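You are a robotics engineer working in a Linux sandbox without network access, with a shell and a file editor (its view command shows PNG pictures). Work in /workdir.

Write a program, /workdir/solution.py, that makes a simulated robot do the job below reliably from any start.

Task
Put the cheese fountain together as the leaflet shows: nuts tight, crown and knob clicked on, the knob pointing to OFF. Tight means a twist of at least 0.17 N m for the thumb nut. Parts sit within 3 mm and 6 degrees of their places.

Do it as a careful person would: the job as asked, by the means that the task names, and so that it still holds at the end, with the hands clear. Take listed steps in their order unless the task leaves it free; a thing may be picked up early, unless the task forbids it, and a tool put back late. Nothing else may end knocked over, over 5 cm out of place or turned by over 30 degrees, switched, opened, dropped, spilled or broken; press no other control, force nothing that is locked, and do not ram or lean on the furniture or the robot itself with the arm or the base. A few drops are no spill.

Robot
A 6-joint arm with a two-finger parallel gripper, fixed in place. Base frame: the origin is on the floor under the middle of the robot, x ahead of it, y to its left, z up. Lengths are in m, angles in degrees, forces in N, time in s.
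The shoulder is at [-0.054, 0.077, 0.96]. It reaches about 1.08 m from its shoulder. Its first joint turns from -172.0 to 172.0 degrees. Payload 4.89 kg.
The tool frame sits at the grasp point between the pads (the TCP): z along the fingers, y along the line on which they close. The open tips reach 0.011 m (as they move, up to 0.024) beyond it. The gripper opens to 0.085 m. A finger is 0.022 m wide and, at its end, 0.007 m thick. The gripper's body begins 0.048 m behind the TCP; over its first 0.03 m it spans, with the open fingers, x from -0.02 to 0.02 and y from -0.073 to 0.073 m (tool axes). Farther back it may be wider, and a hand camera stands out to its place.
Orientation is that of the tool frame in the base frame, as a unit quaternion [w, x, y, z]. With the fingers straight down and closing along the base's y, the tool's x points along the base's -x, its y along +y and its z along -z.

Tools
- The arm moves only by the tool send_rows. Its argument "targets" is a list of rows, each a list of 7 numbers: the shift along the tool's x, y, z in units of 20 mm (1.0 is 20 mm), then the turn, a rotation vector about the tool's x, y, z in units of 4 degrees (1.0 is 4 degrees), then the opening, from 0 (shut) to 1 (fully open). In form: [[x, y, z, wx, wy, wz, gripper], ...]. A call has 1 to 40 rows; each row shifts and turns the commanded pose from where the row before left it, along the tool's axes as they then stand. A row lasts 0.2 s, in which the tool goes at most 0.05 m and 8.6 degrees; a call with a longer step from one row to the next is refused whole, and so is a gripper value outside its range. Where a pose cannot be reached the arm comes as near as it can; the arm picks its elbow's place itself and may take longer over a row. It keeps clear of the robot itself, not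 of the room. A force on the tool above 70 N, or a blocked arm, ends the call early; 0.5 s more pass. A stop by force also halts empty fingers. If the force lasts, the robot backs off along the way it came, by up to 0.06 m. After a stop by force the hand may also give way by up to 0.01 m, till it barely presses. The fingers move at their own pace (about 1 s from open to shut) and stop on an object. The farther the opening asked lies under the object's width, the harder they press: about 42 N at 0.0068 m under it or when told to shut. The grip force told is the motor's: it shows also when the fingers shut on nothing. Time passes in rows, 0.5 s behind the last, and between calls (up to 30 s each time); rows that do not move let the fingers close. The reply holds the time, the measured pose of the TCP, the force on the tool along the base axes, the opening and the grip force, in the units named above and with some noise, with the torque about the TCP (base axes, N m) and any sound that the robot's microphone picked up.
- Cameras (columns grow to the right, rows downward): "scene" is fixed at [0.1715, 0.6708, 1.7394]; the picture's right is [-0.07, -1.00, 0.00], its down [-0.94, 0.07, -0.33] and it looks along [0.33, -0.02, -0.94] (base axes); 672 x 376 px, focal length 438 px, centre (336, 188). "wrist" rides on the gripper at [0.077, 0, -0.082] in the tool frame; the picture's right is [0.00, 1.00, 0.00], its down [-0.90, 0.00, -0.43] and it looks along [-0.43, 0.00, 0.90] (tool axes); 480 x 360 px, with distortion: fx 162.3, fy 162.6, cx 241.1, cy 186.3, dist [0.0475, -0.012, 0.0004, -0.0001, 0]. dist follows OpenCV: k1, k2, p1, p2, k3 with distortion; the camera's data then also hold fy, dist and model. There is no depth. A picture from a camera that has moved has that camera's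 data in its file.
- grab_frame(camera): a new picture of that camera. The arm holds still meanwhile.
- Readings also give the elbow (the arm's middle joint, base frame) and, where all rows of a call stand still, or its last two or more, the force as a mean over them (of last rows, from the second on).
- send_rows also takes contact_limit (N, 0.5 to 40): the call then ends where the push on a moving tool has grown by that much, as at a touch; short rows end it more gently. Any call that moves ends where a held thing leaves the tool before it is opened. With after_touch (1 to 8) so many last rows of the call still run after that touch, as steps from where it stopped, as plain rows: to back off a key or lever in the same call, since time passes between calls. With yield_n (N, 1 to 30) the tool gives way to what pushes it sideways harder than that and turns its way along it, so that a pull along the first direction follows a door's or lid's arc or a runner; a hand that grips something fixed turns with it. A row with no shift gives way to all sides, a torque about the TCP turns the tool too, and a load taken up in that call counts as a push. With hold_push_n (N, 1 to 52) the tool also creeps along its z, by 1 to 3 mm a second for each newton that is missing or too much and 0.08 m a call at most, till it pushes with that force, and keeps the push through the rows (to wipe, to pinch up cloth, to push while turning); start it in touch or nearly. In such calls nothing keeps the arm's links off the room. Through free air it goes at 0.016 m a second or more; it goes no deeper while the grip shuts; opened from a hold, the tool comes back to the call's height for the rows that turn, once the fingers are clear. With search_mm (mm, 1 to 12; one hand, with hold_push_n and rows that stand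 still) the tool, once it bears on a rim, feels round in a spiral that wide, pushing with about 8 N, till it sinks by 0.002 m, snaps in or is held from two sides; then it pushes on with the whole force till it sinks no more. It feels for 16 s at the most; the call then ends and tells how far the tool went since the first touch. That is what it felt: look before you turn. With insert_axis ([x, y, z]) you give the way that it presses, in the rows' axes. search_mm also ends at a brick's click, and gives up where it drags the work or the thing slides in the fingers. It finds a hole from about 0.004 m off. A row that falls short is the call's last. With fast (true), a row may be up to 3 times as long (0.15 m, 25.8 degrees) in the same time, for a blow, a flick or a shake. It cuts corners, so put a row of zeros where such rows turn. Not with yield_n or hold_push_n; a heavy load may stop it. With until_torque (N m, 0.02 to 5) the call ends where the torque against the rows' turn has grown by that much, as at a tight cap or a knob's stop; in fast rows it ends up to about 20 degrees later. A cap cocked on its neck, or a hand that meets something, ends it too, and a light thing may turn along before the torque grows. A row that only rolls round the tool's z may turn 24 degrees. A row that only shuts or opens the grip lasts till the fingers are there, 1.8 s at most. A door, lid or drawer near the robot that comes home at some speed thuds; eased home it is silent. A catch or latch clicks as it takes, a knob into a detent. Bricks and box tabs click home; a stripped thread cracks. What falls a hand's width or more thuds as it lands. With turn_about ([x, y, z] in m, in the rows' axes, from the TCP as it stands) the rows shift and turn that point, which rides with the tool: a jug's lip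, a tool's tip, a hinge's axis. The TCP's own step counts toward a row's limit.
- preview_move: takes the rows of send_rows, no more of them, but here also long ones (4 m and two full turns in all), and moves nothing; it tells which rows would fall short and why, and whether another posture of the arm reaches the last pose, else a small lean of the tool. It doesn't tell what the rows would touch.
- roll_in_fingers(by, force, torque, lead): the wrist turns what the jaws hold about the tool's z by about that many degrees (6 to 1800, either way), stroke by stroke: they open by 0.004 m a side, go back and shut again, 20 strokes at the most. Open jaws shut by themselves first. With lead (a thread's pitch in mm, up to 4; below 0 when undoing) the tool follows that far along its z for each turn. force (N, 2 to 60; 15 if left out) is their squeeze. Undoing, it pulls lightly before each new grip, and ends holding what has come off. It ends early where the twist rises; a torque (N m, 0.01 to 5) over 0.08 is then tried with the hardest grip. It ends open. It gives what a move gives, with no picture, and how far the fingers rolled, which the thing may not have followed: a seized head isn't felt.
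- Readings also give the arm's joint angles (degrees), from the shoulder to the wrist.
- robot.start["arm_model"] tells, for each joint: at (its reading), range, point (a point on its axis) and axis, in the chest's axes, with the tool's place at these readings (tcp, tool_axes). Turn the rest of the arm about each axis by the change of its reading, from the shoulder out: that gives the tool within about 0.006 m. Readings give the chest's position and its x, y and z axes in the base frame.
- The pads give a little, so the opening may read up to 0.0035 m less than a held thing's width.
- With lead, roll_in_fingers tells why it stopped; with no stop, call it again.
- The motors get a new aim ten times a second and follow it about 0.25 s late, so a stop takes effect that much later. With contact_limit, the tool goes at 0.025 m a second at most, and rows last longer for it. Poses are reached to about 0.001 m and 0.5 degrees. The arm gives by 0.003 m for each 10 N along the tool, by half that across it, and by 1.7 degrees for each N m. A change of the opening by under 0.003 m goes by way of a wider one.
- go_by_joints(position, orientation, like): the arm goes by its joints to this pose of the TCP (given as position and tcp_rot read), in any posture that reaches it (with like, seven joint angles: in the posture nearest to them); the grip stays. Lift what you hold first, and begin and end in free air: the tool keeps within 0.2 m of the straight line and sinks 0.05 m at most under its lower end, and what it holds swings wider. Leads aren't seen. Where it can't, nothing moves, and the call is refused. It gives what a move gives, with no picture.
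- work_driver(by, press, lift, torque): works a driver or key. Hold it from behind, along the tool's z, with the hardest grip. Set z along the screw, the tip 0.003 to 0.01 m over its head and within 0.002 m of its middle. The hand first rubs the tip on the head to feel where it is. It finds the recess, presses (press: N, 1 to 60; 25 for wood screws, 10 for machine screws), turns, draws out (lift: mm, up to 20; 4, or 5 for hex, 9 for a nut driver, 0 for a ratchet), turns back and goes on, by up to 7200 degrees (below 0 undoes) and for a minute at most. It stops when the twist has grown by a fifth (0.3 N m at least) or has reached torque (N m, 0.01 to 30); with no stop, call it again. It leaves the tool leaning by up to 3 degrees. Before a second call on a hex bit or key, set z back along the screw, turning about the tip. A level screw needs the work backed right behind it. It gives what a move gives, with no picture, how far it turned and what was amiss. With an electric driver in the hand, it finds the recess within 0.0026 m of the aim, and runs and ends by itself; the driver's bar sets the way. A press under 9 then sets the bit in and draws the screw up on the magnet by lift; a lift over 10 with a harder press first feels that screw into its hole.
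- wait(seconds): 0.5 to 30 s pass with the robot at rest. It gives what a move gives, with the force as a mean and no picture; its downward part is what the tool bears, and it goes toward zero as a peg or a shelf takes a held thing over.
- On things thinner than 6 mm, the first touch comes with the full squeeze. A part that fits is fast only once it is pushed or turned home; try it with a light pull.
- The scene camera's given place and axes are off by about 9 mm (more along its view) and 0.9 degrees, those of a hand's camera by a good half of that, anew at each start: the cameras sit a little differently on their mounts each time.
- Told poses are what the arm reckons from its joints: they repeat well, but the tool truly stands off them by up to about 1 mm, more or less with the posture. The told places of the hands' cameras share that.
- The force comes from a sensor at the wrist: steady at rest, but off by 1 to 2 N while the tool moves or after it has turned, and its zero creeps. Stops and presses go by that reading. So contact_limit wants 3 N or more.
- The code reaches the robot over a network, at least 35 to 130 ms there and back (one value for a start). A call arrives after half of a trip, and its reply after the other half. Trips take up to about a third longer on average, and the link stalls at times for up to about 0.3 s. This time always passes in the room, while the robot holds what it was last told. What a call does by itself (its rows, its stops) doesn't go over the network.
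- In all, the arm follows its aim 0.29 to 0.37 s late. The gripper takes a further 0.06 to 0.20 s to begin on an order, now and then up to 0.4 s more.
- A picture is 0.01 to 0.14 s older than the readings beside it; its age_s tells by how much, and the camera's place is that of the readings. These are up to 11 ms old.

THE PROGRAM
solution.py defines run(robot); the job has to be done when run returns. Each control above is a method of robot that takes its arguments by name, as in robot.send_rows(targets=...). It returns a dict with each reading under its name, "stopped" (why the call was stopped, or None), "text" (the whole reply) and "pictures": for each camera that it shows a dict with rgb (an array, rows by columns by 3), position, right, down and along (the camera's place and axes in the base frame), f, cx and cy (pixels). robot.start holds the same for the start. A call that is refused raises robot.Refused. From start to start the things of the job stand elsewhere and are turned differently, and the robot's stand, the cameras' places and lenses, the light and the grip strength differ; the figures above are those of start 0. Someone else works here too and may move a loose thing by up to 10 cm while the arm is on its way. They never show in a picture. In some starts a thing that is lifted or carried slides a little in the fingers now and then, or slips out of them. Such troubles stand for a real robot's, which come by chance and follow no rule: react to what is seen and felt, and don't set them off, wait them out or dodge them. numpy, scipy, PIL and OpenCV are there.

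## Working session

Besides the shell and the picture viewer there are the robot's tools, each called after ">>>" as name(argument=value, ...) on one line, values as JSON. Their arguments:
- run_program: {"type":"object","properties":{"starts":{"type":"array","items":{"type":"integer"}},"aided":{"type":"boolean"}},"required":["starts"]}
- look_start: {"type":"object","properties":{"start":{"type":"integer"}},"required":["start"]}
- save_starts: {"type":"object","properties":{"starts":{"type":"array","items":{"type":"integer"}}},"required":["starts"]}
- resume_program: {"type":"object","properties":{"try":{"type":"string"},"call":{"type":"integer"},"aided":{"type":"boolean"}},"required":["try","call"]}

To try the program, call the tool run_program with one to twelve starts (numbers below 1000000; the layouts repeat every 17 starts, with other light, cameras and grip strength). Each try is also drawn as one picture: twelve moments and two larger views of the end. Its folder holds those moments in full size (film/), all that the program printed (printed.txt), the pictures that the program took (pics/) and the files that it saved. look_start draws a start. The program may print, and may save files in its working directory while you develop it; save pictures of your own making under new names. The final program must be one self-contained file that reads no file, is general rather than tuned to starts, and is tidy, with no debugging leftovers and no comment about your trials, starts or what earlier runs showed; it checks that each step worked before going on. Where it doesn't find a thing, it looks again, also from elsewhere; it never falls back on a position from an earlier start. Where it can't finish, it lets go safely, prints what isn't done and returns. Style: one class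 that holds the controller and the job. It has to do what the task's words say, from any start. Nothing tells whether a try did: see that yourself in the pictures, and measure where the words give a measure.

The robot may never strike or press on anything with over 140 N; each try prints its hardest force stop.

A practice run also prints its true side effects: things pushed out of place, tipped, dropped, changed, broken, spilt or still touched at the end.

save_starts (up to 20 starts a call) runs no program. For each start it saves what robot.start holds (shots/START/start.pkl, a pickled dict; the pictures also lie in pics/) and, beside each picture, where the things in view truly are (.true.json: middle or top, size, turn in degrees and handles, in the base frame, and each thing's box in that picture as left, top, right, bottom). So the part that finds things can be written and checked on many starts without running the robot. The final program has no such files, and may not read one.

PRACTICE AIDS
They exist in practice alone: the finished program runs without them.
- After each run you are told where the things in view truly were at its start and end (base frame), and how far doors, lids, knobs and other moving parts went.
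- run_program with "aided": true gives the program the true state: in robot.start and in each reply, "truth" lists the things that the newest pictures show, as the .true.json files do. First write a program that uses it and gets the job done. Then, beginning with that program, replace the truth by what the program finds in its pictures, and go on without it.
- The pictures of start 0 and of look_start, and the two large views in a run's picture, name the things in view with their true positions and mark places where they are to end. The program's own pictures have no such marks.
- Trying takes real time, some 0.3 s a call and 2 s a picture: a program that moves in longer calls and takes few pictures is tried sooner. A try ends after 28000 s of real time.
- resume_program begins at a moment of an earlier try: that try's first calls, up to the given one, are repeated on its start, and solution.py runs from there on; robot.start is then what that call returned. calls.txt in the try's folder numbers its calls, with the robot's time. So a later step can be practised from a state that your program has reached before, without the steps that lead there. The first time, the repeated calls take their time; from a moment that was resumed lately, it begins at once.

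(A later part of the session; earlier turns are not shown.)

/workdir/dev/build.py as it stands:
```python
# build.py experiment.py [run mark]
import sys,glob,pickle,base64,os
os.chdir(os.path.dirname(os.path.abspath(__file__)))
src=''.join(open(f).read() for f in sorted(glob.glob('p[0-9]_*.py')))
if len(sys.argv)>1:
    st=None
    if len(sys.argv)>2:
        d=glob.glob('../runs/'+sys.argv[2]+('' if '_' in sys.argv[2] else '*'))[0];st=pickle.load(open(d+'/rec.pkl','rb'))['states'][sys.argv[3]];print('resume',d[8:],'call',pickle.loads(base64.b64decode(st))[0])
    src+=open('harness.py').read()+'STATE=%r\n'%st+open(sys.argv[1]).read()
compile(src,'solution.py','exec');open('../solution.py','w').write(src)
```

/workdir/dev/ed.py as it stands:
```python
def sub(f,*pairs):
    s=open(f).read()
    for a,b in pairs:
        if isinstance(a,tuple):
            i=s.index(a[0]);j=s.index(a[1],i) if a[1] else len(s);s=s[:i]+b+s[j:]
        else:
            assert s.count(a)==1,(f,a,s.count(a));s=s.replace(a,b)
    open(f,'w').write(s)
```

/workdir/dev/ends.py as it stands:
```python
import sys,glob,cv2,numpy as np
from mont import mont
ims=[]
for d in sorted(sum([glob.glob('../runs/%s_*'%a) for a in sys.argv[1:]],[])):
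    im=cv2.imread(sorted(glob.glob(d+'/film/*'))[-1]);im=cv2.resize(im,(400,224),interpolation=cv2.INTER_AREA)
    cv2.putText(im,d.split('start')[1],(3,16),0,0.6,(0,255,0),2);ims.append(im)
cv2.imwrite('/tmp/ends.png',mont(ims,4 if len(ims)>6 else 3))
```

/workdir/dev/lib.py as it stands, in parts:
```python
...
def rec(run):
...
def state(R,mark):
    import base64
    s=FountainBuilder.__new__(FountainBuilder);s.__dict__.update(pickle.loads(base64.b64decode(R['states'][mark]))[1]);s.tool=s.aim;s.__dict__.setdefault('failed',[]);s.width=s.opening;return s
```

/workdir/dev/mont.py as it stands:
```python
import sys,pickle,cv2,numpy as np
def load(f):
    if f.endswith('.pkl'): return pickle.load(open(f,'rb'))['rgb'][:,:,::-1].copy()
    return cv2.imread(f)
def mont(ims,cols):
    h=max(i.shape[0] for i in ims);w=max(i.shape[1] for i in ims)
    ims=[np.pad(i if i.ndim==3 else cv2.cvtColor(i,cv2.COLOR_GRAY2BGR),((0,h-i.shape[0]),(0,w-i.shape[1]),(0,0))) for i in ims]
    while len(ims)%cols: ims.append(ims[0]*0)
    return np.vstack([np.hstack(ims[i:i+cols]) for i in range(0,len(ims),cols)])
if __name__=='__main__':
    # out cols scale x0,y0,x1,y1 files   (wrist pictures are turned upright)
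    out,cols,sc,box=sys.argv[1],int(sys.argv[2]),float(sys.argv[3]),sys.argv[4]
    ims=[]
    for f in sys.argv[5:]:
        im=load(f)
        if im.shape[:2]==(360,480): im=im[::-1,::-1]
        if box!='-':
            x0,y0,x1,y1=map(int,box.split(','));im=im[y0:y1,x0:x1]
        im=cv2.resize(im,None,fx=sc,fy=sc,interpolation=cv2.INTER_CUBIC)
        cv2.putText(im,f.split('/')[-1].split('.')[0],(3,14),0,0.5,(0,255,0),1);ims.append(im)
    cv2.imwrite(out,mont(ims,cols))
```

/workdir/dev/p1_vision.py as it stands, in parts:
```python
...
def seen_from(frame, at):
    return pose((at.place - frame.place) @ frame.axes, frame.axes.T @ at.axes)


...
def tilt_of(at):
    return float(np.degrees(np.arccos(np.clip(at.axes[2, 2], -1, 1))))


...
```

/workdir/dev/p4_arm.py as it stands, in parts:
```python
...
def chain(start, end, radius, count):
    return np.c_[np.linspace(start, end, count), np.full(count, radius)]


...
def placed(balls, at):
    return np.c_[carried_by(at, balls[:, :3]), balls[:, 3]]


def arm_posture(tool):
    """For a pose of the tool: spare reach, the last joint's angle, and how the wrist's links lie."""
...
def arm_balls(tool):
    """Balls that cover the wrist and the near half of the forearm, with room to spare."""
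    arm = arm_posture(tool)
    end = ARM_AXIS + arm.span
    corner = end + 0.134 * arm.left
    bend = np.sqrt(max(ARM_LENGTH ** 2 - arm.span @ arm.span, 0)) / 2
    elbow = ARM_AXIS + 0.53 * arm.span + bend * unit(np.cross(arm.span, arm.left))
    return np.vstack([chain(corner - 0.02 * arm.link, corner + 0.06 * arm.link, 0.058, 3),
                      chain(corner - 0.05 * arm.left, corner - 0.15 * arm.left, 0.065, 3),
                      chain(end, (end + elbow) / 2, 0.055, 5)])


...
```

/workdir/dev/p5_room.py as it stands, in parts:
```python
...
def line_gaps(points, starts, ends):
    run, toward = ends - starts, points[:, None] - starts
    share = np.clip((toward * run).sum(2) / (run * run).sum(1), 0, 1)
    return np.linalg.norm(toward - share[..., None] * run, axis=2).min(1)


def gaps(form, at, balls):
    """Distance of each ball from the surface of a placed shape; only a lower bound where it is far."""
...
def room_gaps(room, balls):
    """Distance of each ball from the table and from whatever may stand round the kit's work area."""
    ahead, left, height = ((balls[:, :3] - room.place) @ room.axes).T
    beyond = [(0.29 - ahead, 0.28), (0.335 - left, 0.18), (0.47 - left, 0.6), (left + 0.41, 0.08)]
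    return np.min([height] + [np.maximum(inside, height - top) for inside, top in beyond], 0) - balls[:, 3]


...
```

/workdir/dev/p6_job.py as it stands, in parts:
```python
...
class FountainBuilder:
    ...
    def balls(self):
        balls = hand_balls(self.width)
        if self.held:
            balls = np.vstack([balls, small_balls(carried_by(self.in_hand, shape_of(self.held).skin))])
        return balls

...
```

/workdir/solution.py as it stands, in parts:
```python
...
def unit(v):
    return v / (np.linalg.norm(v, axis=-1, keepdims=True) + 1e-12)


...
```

>>> run_program(starts=[0,14,1], aided=true)

```text
start 0: the program ran to its end; ended at 335 s after 99 calls; force stops 0; side effects: none; picture: runs/046_start0/film.png
truly, at the start (base frame, m): fountain base middle [0.465, 0.741, 0.789], turned -45.0 degrees; auger middle [0.667, 0.576, 0.839], turned -48.0 degrees; fountain tower middle [0.698, 0.658, 0.824], turned -42.0 degrees; large fountain tier middle [0.387, 0.94, 0.758], turned -45.0 degrees; medium fountain tier middle [0.265, 0.866, 0.756], turned -44.0 degrees; small fountain tier middle [0.279, 0.708, 0.755], turned -46.0 degrees; auger bearing middle [0.584, 0.477, 0.757], turned 8.0 degrees; thumb nut middle [0.494, 0.497, 0.751], turned 20.0 degrees; thumb nut middle [0.494, 0.563, 0.751], turned 146.0 degrees; fountain crown middle [0.583, 0.628, 0.753], turned -60.0 degrees; heat knob middle [0.383, 0.575, 0.749], turned -103.0 degrees
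truly, at the end (base frame, m): fountain base middle [0.465, 0.741, 0.789], turned -45.0 degrees; auger middle [0.667, 0.576, 0.839], turned -48.0 degrees; fountain tower middle [0.53, 0.545, 0.824], turned -10.0 degrees; large fountain tier middle [0.387, 0.94, 0.758], turned -45.0 degrees; medium fountain tier middle [0.265, 0.866, 0.756], turned -44.0 degrees; small fountain tier middle [0.279, 0.708, 0.755], turned -46.0 degrees; auger bearing middle [0.584, 0.477, 0.757], turned 8.0 degrees; thumb nut middle [0.494, 0.497, 0.751], turned 20.0 degrees; thumb nut middle [0.475, 0.617, 0.752], turned 161.0 degrees; fountain crown middle [0.583, 0.628, 0.753], turned -60.0 degrees; heat knob middle [0.383, 0.575, 0.749], turned -103.0 degrees; mild dip cup middle [0.665, 0.438, 0.774], turned 105.0 degrees; hot dip cup middle [0.6, 0.38, 0.774], turned 5.0 degrees; auger rest middle [0.667, 0.576, 0.754], turned -48.0 degrees; mild dip cup middle [0.723, 0.507, 0.774], turned 55.0 degrees; hot dip cup middle [0.79, 0.568, 0.774], turned -45.0 degrees
tower tilt 0

start 14: the program ran to its end; ended at 92 s after 31 calls; force stops 0; side effects: fountain auger is still touched; picture: runs/046_start14/film.png
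truly, at the start (base frame, m): fountain base middle [0.373, 0.7, 0.789], turned -45.0 degrees; auger middle [0.485, 0.497, 0.839], turned -10.0 degrees; fountain tower middle [0.529, 0.641, 0.824], turned 44.0 degrees; large fountain tier middle [0.244, 0.907, 0.758], turned -45.0 degrees; medium fountain tier middle [0.143, 0.804, 0.756], turned -45.0 degrees; small fountain tier middle [0.173, 0.652, 0.755], turned -36.0 degrees; auger bearing middle [0.433, 0.399, 0.757], turned -133.0 degrees; thumb nut middle [0.265, 0.565, 0.751], turned 109.0 degrees; thumb nut middle [0.079, 0.727, 0.751], turned 79.0 degrees; fountain crown middle [0.296, 0.468, 0.753], turned -64.0 degrees; heat knob middle [0.37, 0.431, 0.749], turned -168.0 degrees
truly, at the end (base frame, m): fountain base middle [0.373, 0.7, 0.789], turned -45.0 degrees; auger middle [0.302, 0.764, 0.891], turned 108.0 degrees; fountain tower middle [0.529, 0.641, 0.824], turned 44.0 degrees; large fountain tier middle [0.244, 0.907, 0.758], turned -45.0 degrees; medium fountain tier middle [0.143, 0.804, 0.756], turned -45.0 degrees; small fountain tier middle [0.173, 0.652, 0.755], turned -36.0 degrees; auger bearing middle [0.433, 0.399, 0.757], turned -133.0 degrees; thumb nut middle [0.265, 0.565, 0.751], turned 109.0 degrees; thumb nut middle [0.079, 0.727, 0.751], turned 79.0 degrees; heat knob middle [0.37, 0.431, 0.749], turned -168.0 degrees; fountain leaflet middle [0.591, 0.895, 0.873], turned -53.0 degrees; auger rest middle [0.485, 0.497, 0.754], turned -10.0 degrees
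stopped on its way ({self.stopped})")
RuntimeError: the hand was stopped on its way (stopped in row 39: the arm was blocked (forearm on something outside); the commanded pose is now the measured one)

start 1: the program ran to its end; ended at 314 s after 99 calls; force stops 0; side effects: none; picture: runs/046_start1/film.png
truly, at the start (base frame, m): fountain base middle [0.465, 0.67, 0.789], turned -45.0 degrees; auger middle [0.676, 0.517, 0.839], turned -76.0 degrees; fountain tower middle [0.747, 0.656, 0.824], turned 21.0 degrees; large fountain tier middle [0.361, 0.852, 0.758], turned -133.0 degrees; medium fountain tier middle [0.199, 0.75, 0.756], turned -63.0 degrees; small fountain tier middle [0.275, 0.631, 0.755], turned -50.0 degrees; auger bearing middle [0.607, 0.434, 0.757], turned 99.0 degrees; thumb nut middle [0.513, 0.396, 0.751], turned -112.0 degrees; thumb nut middle [0.383, 0.481, 0.751], turned -3.0 degrees; fountain crown middle [0.545, 0.508, 0.753], turned -41.0 degrees; heat knob middle [0.339, 0.561, 0.749], turned -136.0 degrees
truly, at the end (base frame, m): fountain base middle [0.465, 0.67, 0.789], turned -45.0 degrees; auger middle [0.449, 0.508, 0.83], turned -41.0 degrees; fountain tower middle [0.747, 0.656, 0.824], turned 21.0 degrees; large fountain tier middle [0.361, 0.852, 0.758], turned -133.0 degrees; medium fountain tier middle [0.199, 0.75, 0.756], turned -63.0 degrees; small fountain tier middle [0.275, 0.631, 0.755], turned -50.0 degrees; auger bearing middle [0.607, 0.434, 0.757], turned 99.0 degrees; thumb nut middle [0.513, 0.396, 0.751], turned -112.0 degrees; thumb nut middle [0.374, 0.48, 0.751], turned -12.0 degrees; fountain crown middle [0.545, 0.508, 0.753], turned -41.0 degrees; heat knob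 middle [0.339, 0.561, 0.749], turned -136.0 degrees; auger rest middle [0.676, 0.517, 0.754], turned -76.0 degrees; mild dip cup middle [0.665, 0.367, 0.774], turned 105.0 degrees; mild dip cup middle [0.723, 0.436, 0.774], turned 55.0 degrees; hot dip cup middle [0.79, 0.497, 0.774], turned -45.0 degrees; tasting spoon middle [0.704, 0.237, 0.793], turned -45.0 degrees
truly, parts that move: mini oven timer dial turns from 0 (shut) to 270 (open) degrees: 0 at the start, 0 to 0 on the way, 0 at the end; mini oven temperature dial turns from 0 (shut) to 270 (open) degrees: 0 at the start, 0 to 0 on the way, 0 at the end
auger tilt 0
```

```bash
cd /workdir/dev; python3 build.py; cmp ../solution.py final_v4.py && echo plain; for f in ../runs/046_*/log.txt; do echo $f; grep "RIGHT\|STRAY\|ERROR\|LOOKS\|SLID\|MEM\|stopped\|CONTACT\|TRUE auger \[\|TRUE fountain tower\|Error" $f | cut -c1-190; done
```

```text
plain
../runs/046_start0/log.txt
LOOKS tower True [53, 55, 57] [634.  571.6 768.5] t[-55.  -16.1] y-163.8 s0.37 91
STRAY tower ('[634.  571.6 768.5] t[-55.  -16.1] y-163.8 s0.37', 91, array([553., 548., 767.]))
   TRUE fountain tower [0.554, 0.548, 0.766] yaw 106.0 tilt 91 [0.737, 0.794]
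LOOKS nut True [59, 61, 63] [477.8 627.5 752.5] t[-19.3 -53.9] y-109.7 s0.41 91
STRAY nut 1 ('[477.8 627.5 752.5] t[-19.3 -53.9] y-109.7 s0.41', 91, array([474., 617., 752.]))
RIGHT tower tilt 91 w51 p39 least 0
#75 265s sink<put_down 8 {'contact_limit': 4} [525.  534.9 799.6] F [-0.1, 0.9, -0.7] T [-0.03, -0.12, -0.03] w50.7 g41 stopped in row 8: CONTACT 
LOOKS tower True [95, 97, 99] [529.4 544.1 740.3] t[ 0. -0.] y80.2 s0.53 0
STRAY tower ('[529.4 544.1 740.3] t[ 0. -0.] y80.2 s0.53', 0, array([529., 544., 824.]))
   TRUE fountain tower [0.53, 0.545, 0.824] yaw -10.0 tilt 0 [0.74, 0.908]
MEM 226 CPU 200
../runs/046_start1/log.txt
LOOKS auger True [52, 54, 56] [393.4 551.4 752.3] t[  4.7 -57.1] y-265.4 s0.38 90
STRAY auger ('[393.4 551.4 752.3] t[  4.7 -57.1] y-265.4 s0.38', 90, array([401., 461., 753.]))
   TRUE auger [0.401, 0.46, 0.753] yaw 5.0 tilt 90 [0.736, 0.77]
LOOKS nut True [58, 60, 62] [373.8 480.7 739.2] t[-0. -0.] y0.0 s0.61 0
STRAY nut 1 ('[373.8 480.7 739.2] t[-0. -0.] y0.0 s0.61', 0, array([374., 481., 750.]))
RIGHT auger tilt 90 w27 p12 least 0
SLID auger 73 [1.1 0.3 1.7] [-0.1  0.4  0. ]
   TRUE auger [0.448, 0.509, 0.874] yaw -41.0 tilt 0 [0.784, 0.965]
#75 246s sink<put_down 8 {'contact_limit': 4} [465.5 500.7 880.6] F [0.2, -0.1, 0.3] T [0.03, 0.05, -0.01] w25.7 g40 stopped in row 7: CONTACT 
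LOOKS auger True [95, 97, 99] [448.4 508.7 739.6] t[-0.  0.] y-4.8 s0.26 0
STRAY auger ('[448.4 508.7 739.6] t[-0.  0.] y5.2 s0.26', 0, array([448., 509., 830.]))
   TRUE auger [0.449, 0.508, 0.83] yaw -41.0 tilt 0 [0.74, 0.921]
MEM 226 CPU 299
../runs/046_start14/log.txt
#31 92s travel<tip 40  [255.5 767.7 870.8] F [0.8, 1.0, -1.8] T [0.17, 0.02, -0.02] w25.7 g30 stopped in row 39: the arm was blocked (forearm on something outside) {'the forearm leant on som
    raise RuntimeError(f"the hand was stopped on its way ({self.stopped})")
RuntimeError: the hand was stopped on its way (stopped in row 39: the arm was blocked (forearm on something outside); the commanded pose is now the measured one)
MEM 221 CPU 72
```

```bash
cd /workdir/dev; cat > m52.py <<'E'
from lib import *
import re
R=rec('046_start14');x=R['text'][31];print(x[:900])
s=state(R,'end');t=s.aim;a=arm_posture(t)
print('tilt',tilt_of(t),'roll',a.roll,'fold',t.axes[:,2]@a.left,'z',seen_from(s.room,t).axes[:,2],'link',a.link)
B=arm_balls(t);print(np.c_[(B[:,:3]-s.room.place)@s.room.axes,room_gaps(s.room,B),s.gaps(B)].round(3))
h=placed(s.balls(),t);f=B[6:];print('hand to forearm axis',(line_gaps(h[:,:3],f[:1,:3],f[-1:,:3])-h[:,3]).min())
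import glob
F=sorted(glob.glob('../runs/046_start14/film/*'));cv2.imwrite('/tmp/a.png',cv2.imread(F[-1]))
E
python3 m52.py
```

```text
t: 92.1
position: [0.2555, 0.7677, 0.8708]
tcp_rot: [-0.558, 0.796, 0.044, 0.23]
force: [0.8, 1.0, -1.8]
wrist_torque: [0.17, 0.02, -0.02]
grip_width: 0.0257
grasp_force: 29.8
joint angles: [63.9, 56.2, 0.0, 99.1, 229.5, 83.5, -117.3]
elbow: [0.209, 0.3201, 1.1959]
joints allow a turn about the tool's z of: [290.0, -50.0]
the forearm leant on something, up to 72 N
chest position: [0.0001, -0.0001, 0.96]
chest axes: [[1.0, 0.0, 0.0], [0.0, 1.0, 0.0], [0.0, 0.0, 1.0]]
hardest press of base, trunk or arm so far: 70 N
stops so far: 1
stopped in row 39: the arm was blocked (forearm on something outside); the commanded pose is now the measured one
tilt 105.74389676932589 roll -117.42424897616742 fold 0.11435098120513795 z [ 0.87  0.42 -0.27] link [0.12 0.25 0.96]
[[-0.29  0.01  0.08  0.02  0.06]
 [-0.28  0.01  0.12  0.06  0.06]
 [-0.27  0.01  0.16  0.1   0.08]
 [-0.27 -0.04  0.1   0.04  0.03]
 [-0.25 -0.09  0.1   0.04  0.01]
 [-0.24 -0.13  0.1   0.04  0.01]
 [-0.24 -0.12  0.1   0.04  0.02]
 [-0.26 -0.12  0.14  0.09  0.06]
 [-0.28 -0.13  0.19  0.14  0.1 ]
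 [-0.3  -0.14  0.23  0.18  0.15]
 [-0.33 -0.14  0.28  0.21  0.2 ]]
hand to forearm axis 0.09940944119467535
```

View /workdir/runs/046_start14/film.png

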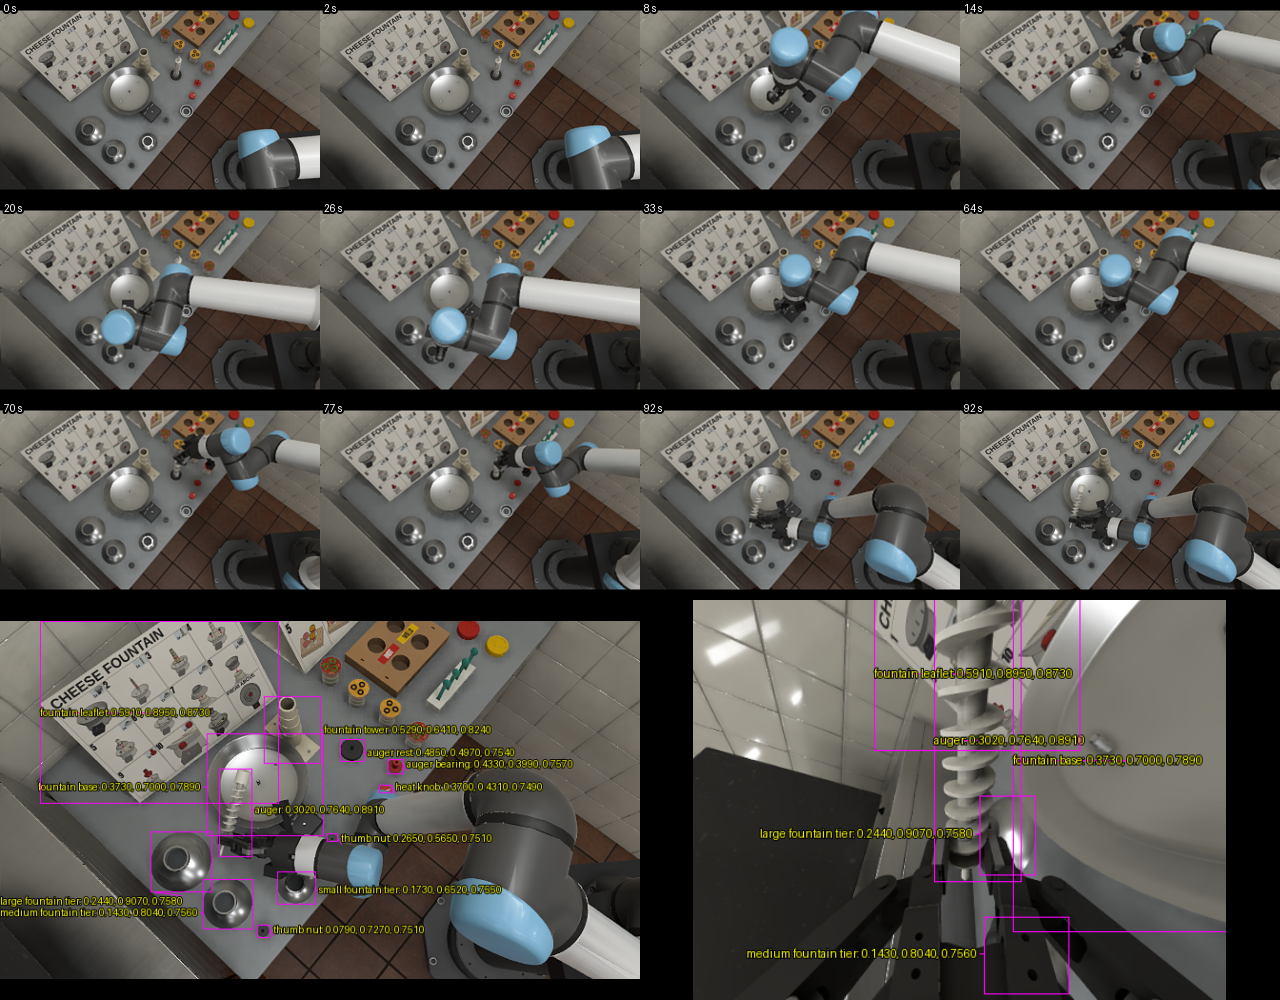

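```bash
cd /workdir/dev; python3 - <<'E'
from ed import sub
sub('p4_arm.py',('chain(end, (end + elbow) / 2, 0.055, 5)])','chain(end + 0.04 * unit(end - elbow), (end + elbow) / 2, 0.06, 6)])'))
E
python3 build.py; cp ../solution.py final_v4.py; timeout 150 ./D | cut -c1-200; export OMP_NUM_THREADS=1 OPENBLAS_NUM_THREADS=1; timeout 70 python3 dry3.py 2000 50 tower > /tmp/b.txt 2>&1 & timeout 70 python3 dry3.py 5000 50 > /tmp/a.txt 2>&1; wait; cat /tmp/a.txt /tmp/b.txt | cut -c1-150
```

```text
0 survey 50 to(9>6,45|50,25,16,16) nu(5>30,35|6,21,10,5 R96) nu(5>-30,35|6,8,10,5 R57) be(-1>18,22|21,22,15,4) kn(-28>30,12|6,22,10,5) round 21 9s
1 survey 58 to(42>-24,45|51,21,16,16) nu(-1>30,35|6,23,10,5 R117) nu(11>-30,35|6,6,10,5 R84) be(-5>12,22|21,22,15,4) kn(-61>30,12|2,11,10,5) round 21 9s
2 survey 56 to(-45>56,45|50,20,16,16) nu(-26>32,35|6,18,10,5 R90) nu(3>-27,35|6,9,10,5 R54) be(0>14,22|21,22,15,4) kn(25>-3,12|6,20,14,6) round 36 16s
3 survey 50 to(26>-54,45|20,21,4,16) nu(-24>29,35|6,19,10,5 R96) nu(22>-30,35|6,5,10,5 R57) be(5>17,22|21,22,15,4) kn(41>-18,12|6,21,13,6) round 21 8s
4 survey 58 to(6>12,45|50,25,16,16) nu(29>30,35|6,21,10,5 R96) nu(8>-30,35|6,7,10,5 R57) be(13>17,22|21,22,15,4) kn(29>12,12|6,21,14,6) round 21 9s
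5 survey 50 to(-29>37,45|38,23,-4,16) nu(10>31,35|6,20,10,5 R141) nu(11>-29,35|6,9,10,5 R102) be(-3>13,22|21,22,15,4) kn(5>1,12|6,21,14,6) round 25 18s
6 survey 61 to(-10>24,45|50,25,16,16) nu(28>30,35|6,23,10,5 R93) nu(13>-30,35|6,7,10,5 R54) be(5>18,22|21,22,15,4) kn(-98>30,12|6,22,10,5) round 31 8s
7 survey 50 to(-24>42,45|48,20,16,16) nu(14>30,35|6,10,10,5 R96) nu(23>-30,35|6,9,10,5 R57) be(6>18,22|21,22,15,4) kn(-50>30,12|6,22,10,5) round 21 8s
8 survey 58 to(-38>36,45|52,22,16,16) nu(14>30,35|6,21,10,5 R78) nu(5>-30,35|6,6,10,5 R57) be(2>6,22|21,22,15,4) kn(-62>30,12|6,21,10,5) round 21 7s
9 survey 50 to(-10>24,45|50,25,4,16) nu(24>30,35|6,21,10,5 R117) nu(7>-30,35|6,7,10,5 R84) be(-9>12,22|21,22,15,4) kn(-25>30,12|6,21,10,5) round 21 9s
10 survey 55 to(-43>56,45|50,21,16,16) nu(23>26,35|6,6,10,5 R93) nu(4>-33,35|6,8,10,5 R48) be(18>14,22|21,22,15,4) kn(90>-33,12|6,20,10,5) round 39 8s
11 survey 50 to(32>-24,45|50,25,16,16) nu(13>30,35|6,21,10,5 R96) nu(16>-30,35|6,5,10,5 R75) be(-9>12,22|21,22,15,4) kn(-156>30,12|6,20,10,5) round 21 8s
12 survey 59 to(9>-3,45|54,20,16,16) nu(-9>26,35|6,23,10,5 R117) nu(-4>-33,35|6,10,10,5 R87) la(-15>8,42|7,7,12,9) be(-8>8,22|21,22,15,4) kn(-64>26,12|6,21,10,5) round 31 9s
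13 survey 58 to(21>-12,45|51,20,16,16) nu(14>30,35|6,21,10,5 R117) nu(3>-30,35|6,9,10,5 R84) be(-28>11,22|21,22,15,4) kn(1>12,12|6,20,14,6) round 21 10s
14 survey 53 to(-31>60,45|46,25,16,16) nu(28>29,35|6,20,10,5 R135) nu(46>-30,35|6,5,10,5 R81) be(2>18,22|21,22,15,4) kn(-93>30,12|6,20,10,5) round 21 9s
15 survey 58 to(2>6,45|50,25,16,16) nu(10>30,35|6,20,10,5 R117) nu(-1>-30,35|6,8,10,5 R84) be(1>11,22|21,22,15,4) kn(-1>18,12|6,20,13,6) round 21 8s
16 survey 51 to(-23>42,45|50,25,16,16) nu(8>29,35|6,20,10,5 R144) nu(16>-30,35|6,8,10,5 R105) sm(14>18,35|20,11,5,11) be(31>17,22|20,22,15,4) kn(132>-30,12|6,20,10,5) round 21 10s
ok   5000 L11 large tier [  7. 175.] t180 y-127 180>55>0 14s
ok   5001 L15 tower [  71. -178.] t107 y-65 107>5>0 6s
ok   5002 L5 crown [ -50. -164.] t77 y120 77>0>0 5s
ok   5003 L6 nut 1 [-35. 244.] t180 y-174 180>95>90 90>0>0 6s
ok   5004 L12 auger [ -59. -160.] t90 y28 90>0>0 6s
ok   5005 L3 bearing [-139. -108.] t180 y145 180>70>57 9s
ok   5006 L7 nut 1 [ -15. -107.] t180 y-11 180>75>57 0>0>0 15s
ok   2000 L4 tower [  69. -125.] t107 y-172 107>5>0 10s
ok   2001 L12 tower [ -20. -158.] t107 y127 107>15>0 12s
ok   2002 L1 tower [ 153. -212.] t93 y82 93>5>0 8s
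ok   2003 L6 tower [  84. -231.] t107 y-26 107>20>0 4s
ok   2004 L12 tower [ -11. -240.] t107 y152 107>5>0 17s
```

```bash
cd /workdir/dev; mkdir -p /tmp/v3 && cp lib.py dry.py mont.py /tmp/v3/ && cp final_v3.py /tmp/v3/p1_all.py && export OMP_NUM_THREADS=1 OPENBLAS_NUM_THREADS=1; (python3 /tmp/v3/dry.py 5 1 0 & python3 /tmp/v3/dry.py 3 9 10; wait) | cut -c1-200; cmp ../solution.py final_v4.py && echo plain
```

```text
3 survey 50 to(26>-54,45|20,21,4,16) nu(-6>30,35|6,16,10,5 R96) nu(22>-30,35|6,5,10,5 R57) be(5>17,22|21,22,15,4) kn(41>-18,12|6,21,13,6) round 21 11s
9 survey 50 to(-10>24,45|50,25,4,16) nu(24>30,35|6,21,10,5 R117) nu(7>-30,35|6,7,10,5 R84) be(-9>12,22|21,22,15,4) kn(-25>30,12|6,21,10,5) round 21 10s
10 survey 55 to(-43>56,45|50,21,16,16) nu(23>26,35|6,6,10,5 R93) nu(4>-33,35|6,8,10,5 R48) be(18>14,22|21,22,15,4) kn(90>-33,12|6,20,10,5) round 39 10s
5 survey 50 to(-29>37,45|38,23,-4,16) nu(10>31,35|6,20,10,5 R141) nu(11>-29,35|6,9,10,5 R102) be(-3>13,22|21,22,15,4) kn(5>1,12|6,21,14,6) round 25 14s
1 survey 58 to(42>-24,45|51,21,16,16) nu(-1>30,35|6,23,10,5 R117) nu(11>-30,35|6,6,10,5 R84) be(-5>12,22|21,22,15,4) kn(-61>30,12|2,11,10,5) round 21 9s
0 survey 50 to(9>6,45|50,25,16,16) nu(5>30,35|6,21,10,5 R96) nu(5>-30,35|6,8,10,5 R57) be(-1>18,22|21,22,15,4) kn(-28>30,12|6,22,10,5) round 21 10s
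plain
```

>>> run_program(starts=[170002,170020,170040,170060,170080,170098])

```text
start 170002: the program ran to its end; ended at 1110 s after 478 calls; force stops 0; side effects: none; picture: runs/047_start170002/film.png
truly, at the start (base frame, m): fountain base middle [0.471, 0.757, 0.789], turned -43.0 degrees; auger middle [0.636, 0.573, 0.839], turned -40.0 degrees; fountain tower middle [0.752, 0.69, 0.824], turned -145.0 degrees; large fountain tier middle [0.365, 0.956, 0.758], turned -39.0 degrees; medium fountain tier middle [0.212, 0.817, 0.756], turned -51.0 degrees; small fountain tier middle [0.28, 0.711, 0.755], turned -45.0 degrees; auger bearing middle [0.561, 0.538, 0.757], turned 129.0 degrees; thumb nut middle [0.613, 0.483, 0.751], turned 42.0 degrees; thumb nut middle [0.506, 0.505, 0.751], turned 162.0 degrees; fountain crown middle [0.589, 0.634, 0.753], turned 134.0 degrees; heat knob middle [0.443, 0.493, 0.749], turned -14.0 degrees
truly, at the end (base frame, m): fountain base middle [0.47, 0.757, 0.789], turned -42.0 degrees; fountain tower middle [0.486, 0.775, 0.894], turned 138.0 degrees; large fountain tier middle [0.486, 0.775, 0.868], turned -9.0 degrees; medium fountain tier middle [0.486, 0.775, 0.908], turned -68.0 degrees; small fountain tier middle [0.486, 0.775, 0.944], turned -57.0 degrees; auger bearing middle [0.487, 0.776, 0.99], turned 133.0 degrees; fountain crown middle [0.486, 0.775, 0.981], turned 135.0 degrees; heat knob middle [0.398, 0.677, 0.789], turned -42.0 degrees; auger rest middle [0.636, 0.573, 0.754], turned -40.0 degrees
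truly, parts that move: mini oven timer dial turns from 0 (shut) to 270 (open) degrees: 0 at the start, 0 to 0 on the way, 0 at the end; mini oven temperature dial turns from 0 (shut) to 270 (open) degrees: 0 at the start, 0 to 0 on the way, 0 at the end
bearing: it is not where it was
The fountain is together.

start 170020: the program ran to its end; ended at 989 s after 425 calls; force stops 0; side effects: none; picture: runs/047_start170020/film.png
truly, at the start (base frame, m): fountain base middle [0.465, 0.741, 0.789], turned -45.0 degrees; auger middle [0.648, 0.67, 0.839], turned -71.0 degrees; fountain tower middle [0.784, 0.756, 0.824], turned -145.0 degrees; large fountain tier middle [0.369, 0.939, 0.758], turned -45.0 degrees; medium fountain tier middle [0.224, 0.852, 0.756], turned -66.0 degrees; small fountain tier middle [0.285, 0.701, 0.755], turned -46.0 degrees; auger bearing middle [0.476, 0.523, 0.757], turned 81.0 degrees; thumb nut middle [0.622, 0.498, 0.751], turned 57.0 degrees; thumb nut middle [0.335, 0.582, 0.751], turned -83.0 degrees; fountain crown middle [0.59, 0.6, 0.753], turned -48.0 degrees; heat knob middle [0.556, 0.489, 0.749], turned 14.0 degrees; tasting spoon middle [0.704, 0.308, 0.793], turned -45.0 degrees; tasting spoon middle [0.731, 0.281, 0.793], turned -45.0 degrees; hot dip cup middle [0.6, 0.38, 0.774], turned 5.0 degrees; tasting spoon middle [0.757, 0.254, 0.793], turned -45.0 degrees; tasting spoon middle [0.784, 0.227, 0.793], turned -45.0 degrees
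truly, at the end (base frame, m): fountain base middle [0.464, 0.74, 0.789], turned -44.0 degrees; fountain tower middle [0.481, 0.758, 0.894], turned 136.0 degrees; large fountain tier middle [0.481, 0.758, 0.868], turned -11.0 degrees; medium fountain tier middle [0.481, 0.759, 0.909], turned -86.0 degrees; small fountain tier middle [0.481, 0.758, 0.944], turned -42.0 degrees; auger bearing middle [0.482, 0.759, 0.99], turned 78.0 degrees; fountain crown middle [0.481, 0.758, 0.981], turned -38.0 degrees; heat knob middle [0.39, 0.662, 0.789], turned -44.0 degrees; auger rest middle [0.648, 0.67, 0.754], turned -71.0 degrees; fountain leaflet middle [0.608, 0.959, 0.873], turned -46.0 degrees
truly, parts that move: mini oven timer dial turns from 0 (shut) to 270 (open) degrees: 0 at the start, 0 to 0 on the way, 0 at the end
The fountain is together.

start 170040: the program ran to its end; ended at 1106 s after 458 calls; force stops 0; side effects: none; picture: runs/047_start170040/film.png
truly, at the start (base frame, m): fountain base middle [0.47, 0.75, 0.789], turned -45.0 degrees; auger middle [0.668, 0.566, 0.839], turned -36.0 degrees; fountain tower middle [0.711, 0.685, 0.824], turned -79.0 degrees; large fountain tier middle [0.364, 0.972, 0.758], turned 74.0 degrees; medium fountain tier middle [0.196, 0.793, 0.756], turned 138.0 degrees; small fountain tier middle [0.275, 0.7, 0.755], turned -42.0 degrees; auger bearing middle [0.491, 0.542, 0.757], turned 122.0 degrees; thumb nut middle [0.29, 0.872, 0.751], turned 133.0 degrees; thumb nut middle [0.413, 0.521, 0.751], turned -176.0 degrees; fountain crown middle [0.539, 0.598, 0.753], turned -46.0 degrees; heat knob middle [0.588, 0.482, 0.749], turned -173.0 degrees
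truly, at the end (base frame, m): fountain base middle [0.468, 0.751, 0.789], turned -45.0 degrees; fountain tower middle [0.485, 0.77, 0.894], turned -46.0 degrees; large fountain tier middle [0.484, 0.77, 0.869], turned 114.0 degrees; medium fountain tier middle [0.485, 0.77, 0.909], turned 122.0 degrees; small fountain tier middle [0.485, 0.77, 0.944], turned -52.0 degrees; auger bearing middle [0.485, 0.77, 0.99], turned 142.0 degrees; fountain crown middle [0.485, 0.77, 0.981], turned -38.0 degrees; heat knob middle [0.391, 0.676, 0.789], turned -45.0 degrees; auger rest middle [0.668, 0.566, 0.754], turned -36.0 degrees
large tier: it is not where it was
The fountain is together.

start 170060: the program ran to its end; ended at 908 s after 380 calls; force stops 0; side effects: none; picture: runs/047_start170060/film.png
truly, at the start (base frame, m): fountain base middle [0.465, 0.67, 0.789], turned -45.0 degrees; auger middle [0.665, 0.483, 0.839], turned -48.0 degrees; fountain tower middle [0.694, 0.619, 0.824], turned -79.0 degrees; large fountain tier middle [0.378, 0.887, 0.758], turned -55.0 degrees; medium fountain tier middle [0.222, 0.759, 0.756], turned -52.0 degrees; small fountain tier middle [0.267, 0.631, 0.755], turned -44.0 degrees; auger bearing middle [0.539, 0.363, 0.757], turned 5.0 degrees; thumb nut middle [0.296, 0.549, 0.751], turned -93.0 degrees; thumb nut middle [0.395, 0.475, 0.751], turned 22.0 degrees; fountain crown middle [0.578, 0.559, 0.753], turned -43.0 degrees; heat knob middle [0.536, 0.488, 0.749], turned -100.0 degrees
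truly, at the end (base frame, m): fountain base middle [0.464, 0.67, 0.789], turned -44.0 degrees; fountain tower middle [0.482, 0.688, 0.894], turned -44.0 degrees; large fountain tier middle [0.482, 0.688, 0.869], turned -22.0 degrees; medium fountain tier middle [0.482, 0.688, 0.908], turned -73.0 degrees; small fountain tier middle [0.481, 0.688, 0.944], turned -58.0 degrees; auger bearing middle [0.482, 0.688, 0.99], turned 34.0 degrees; fountain crown middle [0.482, 0.688, 0.981], turned -56.0 degrees; heat knob middle [0.389, 0.593, 0.789], turned -43.0 degrees; auger rest middle [0.665, 0.483, 0.754], turned -48.0 degrees
The fountain is together.

start 170080: the program ran to its end; ended at 914 s after 374 calls; force stops 0; side effects: none; picture: runs/047_start170080/film.png
truly, at the start (base frame, m): fountain base middle [0.525, 0.623, 0.789], turned -49.0 degrees; auger middle [0.693, 0.392, 0.839], turned -69.0 degrees; fountain tower middle [0.814, 0.555, 0.824], turned -36.0 degrees; large fountain tier middle [0.431, 0.824, 0.758], turned 137.0 degrees; medium fountain tier middle [0.281, 0.711, 0.756], turned 105.0 degrees; small fountain tier middle [0.348, 0.558, 0.755], turned -53.0 degrees; auger bearing middle [0.728, 0.49, 0.757], turned 162.0 degrees; thumb nut middle [0.561, 0.359, 0.751], turned -7.0 degrees; thumb nut middle [0.658, 0.46, 0.751], turned -134.0 degrees; fountain crown middle [0.625, 0.321, 0.753], turned 110.0 degrees; heat knob middle [0.557, 0.443, 0.749], turned -140.0 degrees; mini oven timer dial middle [0.045, 0.863, 1.03], turned to 0.0 degrees (shut 0.0, open 270.0)
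truly, at the end (base frame, m): fountain base middle [0.524, 0.623, 0.789], turned -49.0 degrees; fountain tower middle [0.542, 0.64, 0.894], turned -49.0 degrees; large fountain tier middle [0.542, 0.64, 0.868], turned 161.0 degrees; medium fountain tier middle [0.541, 0.64, 0.909], turned 86.0 degrees; small fountain tier middle [0.541, 0.64, 0.944], turned -53.0 degrees; auger bearing middle [0.542, 0.64, 0.99], turned 179.0 degrees; fountain crown middle [0.542, 0.64, 0.981], turned 145.0 degrees; heat knob middle [0.443, 0.552, 0.789], turned -48.0 degrees; auger rest middle [0.693, 0.392, 0.754], turned -69.0 degrees
truly, parts that move: mini oven timer dial turns from 0 (shut) to 270 (open) degrees: 0 at the start, 0 to 0 on the way, 0 at the end
The fountain is together.

start 170098: the program ran to its end; ended at 995 s after 433 calls; force stops 0; side effects: none; picture: runs/047_start170098/film.png
truly, at the start (base frame, m): fountain base middle [0.465, 0.67, 0.789], turned -45.0 degrees; auger middle [0.643, 0.468, 0.839], turned -46.0 degrees; fountain tower middle [0.735, 0.628, 0.824], turned -11.0 degrees; large fountain tier middle [0.358, 0.849, 0.758], turned 138.0 degrees; medium fountain tier middle [0.181, 0.727, 0.756], turned -75.0 degrees; small fountain tier middle [0.295, 0.621, 0.755], turned -42.0 degrees; auger bearing middle [0.579, 0.394, 0.757], turned 47.0 degrees; thumb nut middle [0.368, 0.512, 0.751], turned 72.0 degrees; thumb nut middle [0.51, 0.455, 0.751], turned -162.0 degrees; fountain crown middle [0.578, 0.521, 0.753], turned 74.0 degrees; heat knob middle [0.461, 0.41, 0.749], turned -56.0 degrees
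truly, at the end (base frame, m): fountain base middle [0.463, 0.671, 0.789], turned -46.0 degrees; fountain tower middle [0.482, 0.689, 0.894], turned -45.0 degrees; large fountain tier middle [0.481, 0.688, 0.869], turned 170.0 degrees; medium fountain tier middle [0.481, 0.688, 0.909], turned -95.0 degrees; small fountain tier middle [0.482, 0.689, 0.944], turned 3.0 degrees; auger bearing middle [0.482, 0.689, 0.99], turned 78.0 degrees; fountain crown middle [0.482, 0.689, 0.981], turned 83.0 degrees; heat knob middle [0.386, 0.596, 0.789], turned -46.0 degrees; auger rest middle [0.643, 0.468, 0.754], turned -46.0 degrees
truly, parts that move: mini oven timer dial turns from 0 (shut) to 270 (open) degrees: 0 at the start, 0 to 0 on the way, 0 at the end
The fountain is together.
```

>>> run_program(starts=[170017,170027,170083,170067])

```text
start 170017: the program ran to its end; ended at 995 s after 424 calls; force stops 0; side effects: none; picture: runs/048_start170017/film.png
truly, at the start (base frame, m): fountain base middle [0.465, 0.741, 0.789], turned -45.0 degrees; auger middle [0.667, 0.576, 0.839], turned -48.0 degrees; fountain tower middle [0.698, 0.658, 0.824], turned -42.0 degrees; large fountain tier middle [0.387, 0.94, 0.758], turned -45.0 degrees; medium fountain tier middle [0.265, 0.866, 0.756], turned -44.0 degrees; small fountain tier middle [0.279, 0.708, 0.755], turned -46.0 degrees; auger bearing middle [0.584, 0.477, 0.757], turned 8.0 degrees; thumb nut middle [0.494, 0.497, 0.751], turned 20.0 degrees; thumb nut middle [0.494, 0.563, 0.751], turned 146.0 degrees; fountain crown middle [0.583, 0.628, 0.753], turned -60.0 degrees; heat knob middle [0.383, 0.575, 0.749], turned -103.0 degrees; hot dip cup middle [0.6,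 0.38, 0.774], turned 5.0 degrees; mild dip cup middle [0.665, 0.438, 0.774], turned 105.0 degrees; tasting spoon middle [0.704, 0.308, 0.793], turned -45.0 degrees; auger rest middle [0.667, 0.576, 0.754], turned -48.0 degrees; mild dip cup middle [0.723, 0.507, 0.774], turned 55.0 degrees
truly, at the end (base frame, m): fountain base middle [0.464, 0.74, 0.789], turned -44.0 degrees; fountain tower middle [0.482, 0.759, 0.894], turned -44.0 degrees; large fountain tier middle [0.482, 0.759, 0.869], turned 0.0 degrees; medium fountain tier middle [0.482, 0.758, 0.909], turned -60.0 degrees; small fountain tier middle [0.482, 0.759, 0.944], turned -44.0 degrees; auger bearing middle [0.482, 0.759, 0.99], turned 30.0 degrees; fountain crown middle [0.482, 0.759, 0.981], turned -63.0 degrees; heat knob middle [0.389, 0.664, 0.789], turned -45.0 degrees; auger rest middle [0.667, 0.576, 0.754], turned -48.0 degrees
truly, parts that move: mini oven timer dial turns from 0 (shut) to 270 (open) degrees: 0 at the start, 0 to 0 on the way, 0 at the end
The fountain is together.

start 170027: the program ran to its end; ended at 1081 s after 459 calls; force stops 0; side effects: none; picture: runs/048_start170027/film.png
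truly, at the start (base frame, m): fountain base middle [0.488, 0.746, 0.789], turned -48.0 degrees; auger middle [0.671, 0.615, 0.839], turned -48.0 degrees; fountain tower middle [0.766, 0.714, 0.824], turned -148.0 degrees; large fountain tier middle [0.338, 0.903, 0.758], turned -44.0 degrees; medium fountain tier middle [0.185, 0.812, 0.756], turned -165.0 degrees; small fountain tier middle [0.26, 0.697, 0.755], turned -46.0 degrees; auger bearing middle [0.347, 0.601, 0.757], turned 82.0 degrees; thumb nut middle [0.619, 0.667, 0.751], turned -117.0 degrees; thumb nut middle [0.494, 0.495, 0.751], turned 140.0 degrees; fountain crown middle [0.562, 0.571, 0.753], turned 73.0 degrees; heat knob middle [0.533, 0.448, 0.749], turned 76.0 degrees; tasting spoon middle [0.704, 0.308, 0.793], turned -45.0 degrees; tasting spoon middle [0.731, 0.281, 0.793], turned -45.0 degrees; tasting spoon middle [0.757, 0.254, 0.793], turned -45.0 degrees; hot dip cup middle [0.6, 0.38, 0.774], turned 5.0 degrees; tasting spoon middle [0.784, 0.227, 0.793], turned -45.0 degrees
truly, at the end (base frame, m): fountain base middle [0.487, 0.745, 0.789], turned -47.0 degrees; fountain tower middle [0.504, 0.762, 0.894], turned 132.0 degrees; large fountain tier middle [0.505, 0.763, 0.869], turned -32.0 degrees; medium fountain tier middle [0.504, 0.763, 0.909], turned 171.0 degrees; small fountain tier middle [0.504, 0.762, 0.944], turned -58.0 degrees; auger bearing middle [0.505, 0.763, 0.99], turned 67.0 degrees; fountain crown middle [0.504, 0.762, 0.981], turned 85.0 degrees; heat knob middle [0.408, 0.672, 0.789], turned -47.0 degrees; auger rest middle [0.671, 0.615, 0.754], turned -48.0 degrees
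truly, parts that move: mini oven timer dial turns from 0 (shut) to 270 (open) degrees: 0 at the start, 0 to 0 on the way, 0 at the end; mini oven temperature dial turns from 0 (shut) to 270 (open) degrees: 0 at the start, 0 to 0 on the way, 0 at the end
The fountain is together.

start 170083: the program ran to its end; ended at 986 s after 420 calls; force stops 0; side effects: none; picture: runs/048_start170083/film.png
truly, at the start (base frame, m): fountain base middle [0.465, 0.67, 0.789], turned -45.0 degrees; auger middle [0.562, 0.527, 0.839], turned -42.0 degrees; fountain tower middle [0.708, 0.575, 0.824], turned -49.0 degrees; large fountain tier middle [0.363, 0.866, 0.758], turned -55.0 degrees; medium fountain tier middle [0.206, 0.757, 0.756], turned 50.0 degrees; small fountain tier middle [0.277, 0.607, 0.755], turned -48.0 degrees; auger bearing middle [0.734, 0.681, 0.757], turned -175.0 degrees; thumb nut middle [0.381, 0.484, 0.751], turned -131.0 degrees; thumb nut middle [0.485, 0.407, 0.751], turned -160.0 degrees; fountain crown middle [0.608, 0.43, 0.753], turned -140.0 degrees; heat knob middle [0.522, 0.47, 0.749], turned -64.0 degrees; hot dip cup middle [0.6, 0.31, 0.774], turned 5.0 degrees; tasting spoon middle [0.704, 0.237, 0.793], turned -45.0 degrees; mild dip cup middle [0.665, 0.367, 0.774], turned 105.0 degrees; tasting spoon middle [0.731, 0.21, 0.793], turned -45.0 degrees; tasting spoon middle [0.757, 0.183, 0.793], turned -45.0 degrees
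truly, at the end (base frame, m): fountain base middle [0.463, 0.67, 0.789], turned -44.0 degrees; fountain tower middle [0.48, 0.688, 0.894], turned -45.0 degrees; large fountain tier middle [0.48, 0.688, 0.869], turned -22.0 degrees; medium fountain tier middle [0.48, 0.688, 0.909], turned 29.0 degrees; small fountain tier middle [0.48, 0.688, 0.944], turned -60.0 degrees; auger bearing middle [0.48, 0.688, 0.99], turned -177.0 degrees; fountain crown middle [0.48, 0.688, 0.981], turned -107.0 degrees; heat knob middle [0.388, 0.593, 0.789], turned -43.0 degrees; auger rest middle [0.562, 0.527, 0.754], turned -42.0 degrees
The fountain is together.

start 170067: the program ran to its end; ended at 877 s after 349 calls; force stops 0; side effects: none; picture: runs/048_start170067/film.png
truly, at the start (base frame, m): fountain base middle [0.36, 0.65, 0.789], turned -46.0 degrees; auger middle [0.529, 0.426, 0.839], turned -63.0 degrees; fountain tower middle [0.639, 0.561, 0.824], turned -111.0 degrees; large fountain tier middle [0.261, 0.841, 0.758], turned -36.0 degrees; medium fountain tier middle [0.111, 0.73, 0.756], turned -44.0 degrees; small fountain tier middle [0.218, 0.545, 0.755], turned -44.0 degrees; auger bearing middle [0.523, 0.574, 0.757], turned -141.0 degrees; thumb nut middle [0.393, 0.457, 0.751], turned 167.0 degrees; thumb nut middle [0.325, 0.44, 0.751], turned -138.0 degrees; fountain crown middle [0.47, 0.494, 0.753], turned -62.0 degrees; heat knob middle [0.445, 0.387, 0.749], turned 117.0 degrees; auger rest middle [0.529, 0.426, 0.754], turned -63.0 degrees; hot dip cup middle [0.494, 0.274, 0.774], turned 5.0 degrees; mild dip cup middle [0.559, 0.332, 0.774], turned 105.0 degrees
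truly, at the end (base frame, m): fountain base middle [0.358, 0.65, 0.789], turned -45.0 degrees; fountain tower middle [0.376, 0.668, 0.894], turned -45.0 degrees; large fountain tier middle [0.376, 0.667, 0.869], turned 3.0 degrees; medium fountain tier middle [0.375, 0.668, 0.909], turned -63.0 degrees; small fountain tier middle [0.376, 0.667, 0.944], turned -35.0 degrees; auger bearing middle [0.376, 0.668, 0.99], turned -150.0 degrees; fountain crown middle [0.376, 0.668, 0.981], turned -47.0 degrees; heat knob middle [0.281, 0.575, 0.789], turned -46.0 degrees; auger rest middle [0.529, 0.426, 0.754], turned -63.0 degrees
truly, parts that move: mini oven timer dial turns from 0 (shut) to 270 (open) degrees: 0 at the start, 0 to 0 on the way, 0 at the end; mini oven temperature dial turns from 0 (shut) to 270 (open) degrees: 0 at the start, 0 to 0 on the way, 0 at the end
base: it is nowhere to be seen
The fountain is together.
```

```bash
cd /workdir/dev; cmp ../solution.py final_v4.py && echo plain; python3 ends.py 047 048; grep -n "open(\|pickle\|truth" ../solution.py
```

```text
plain
```

View /tmp/ends.png

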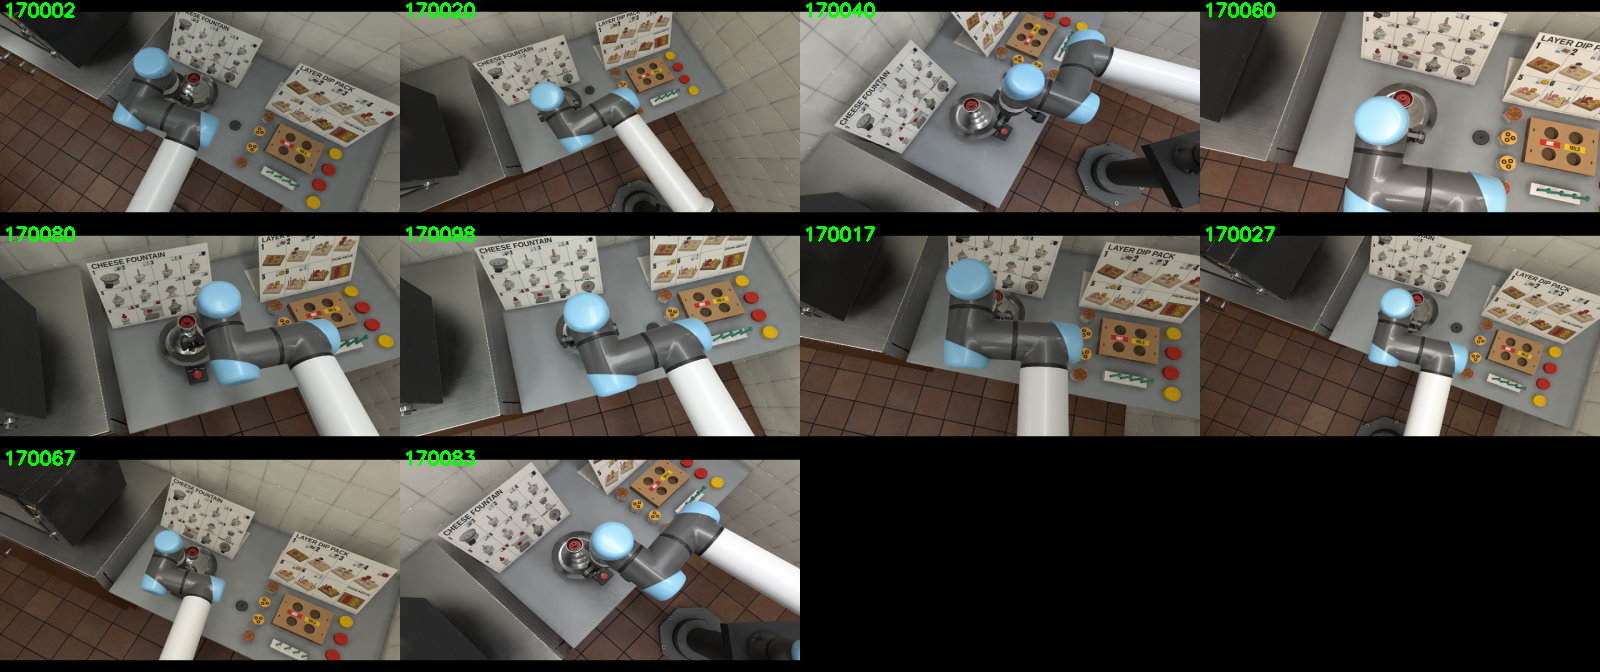

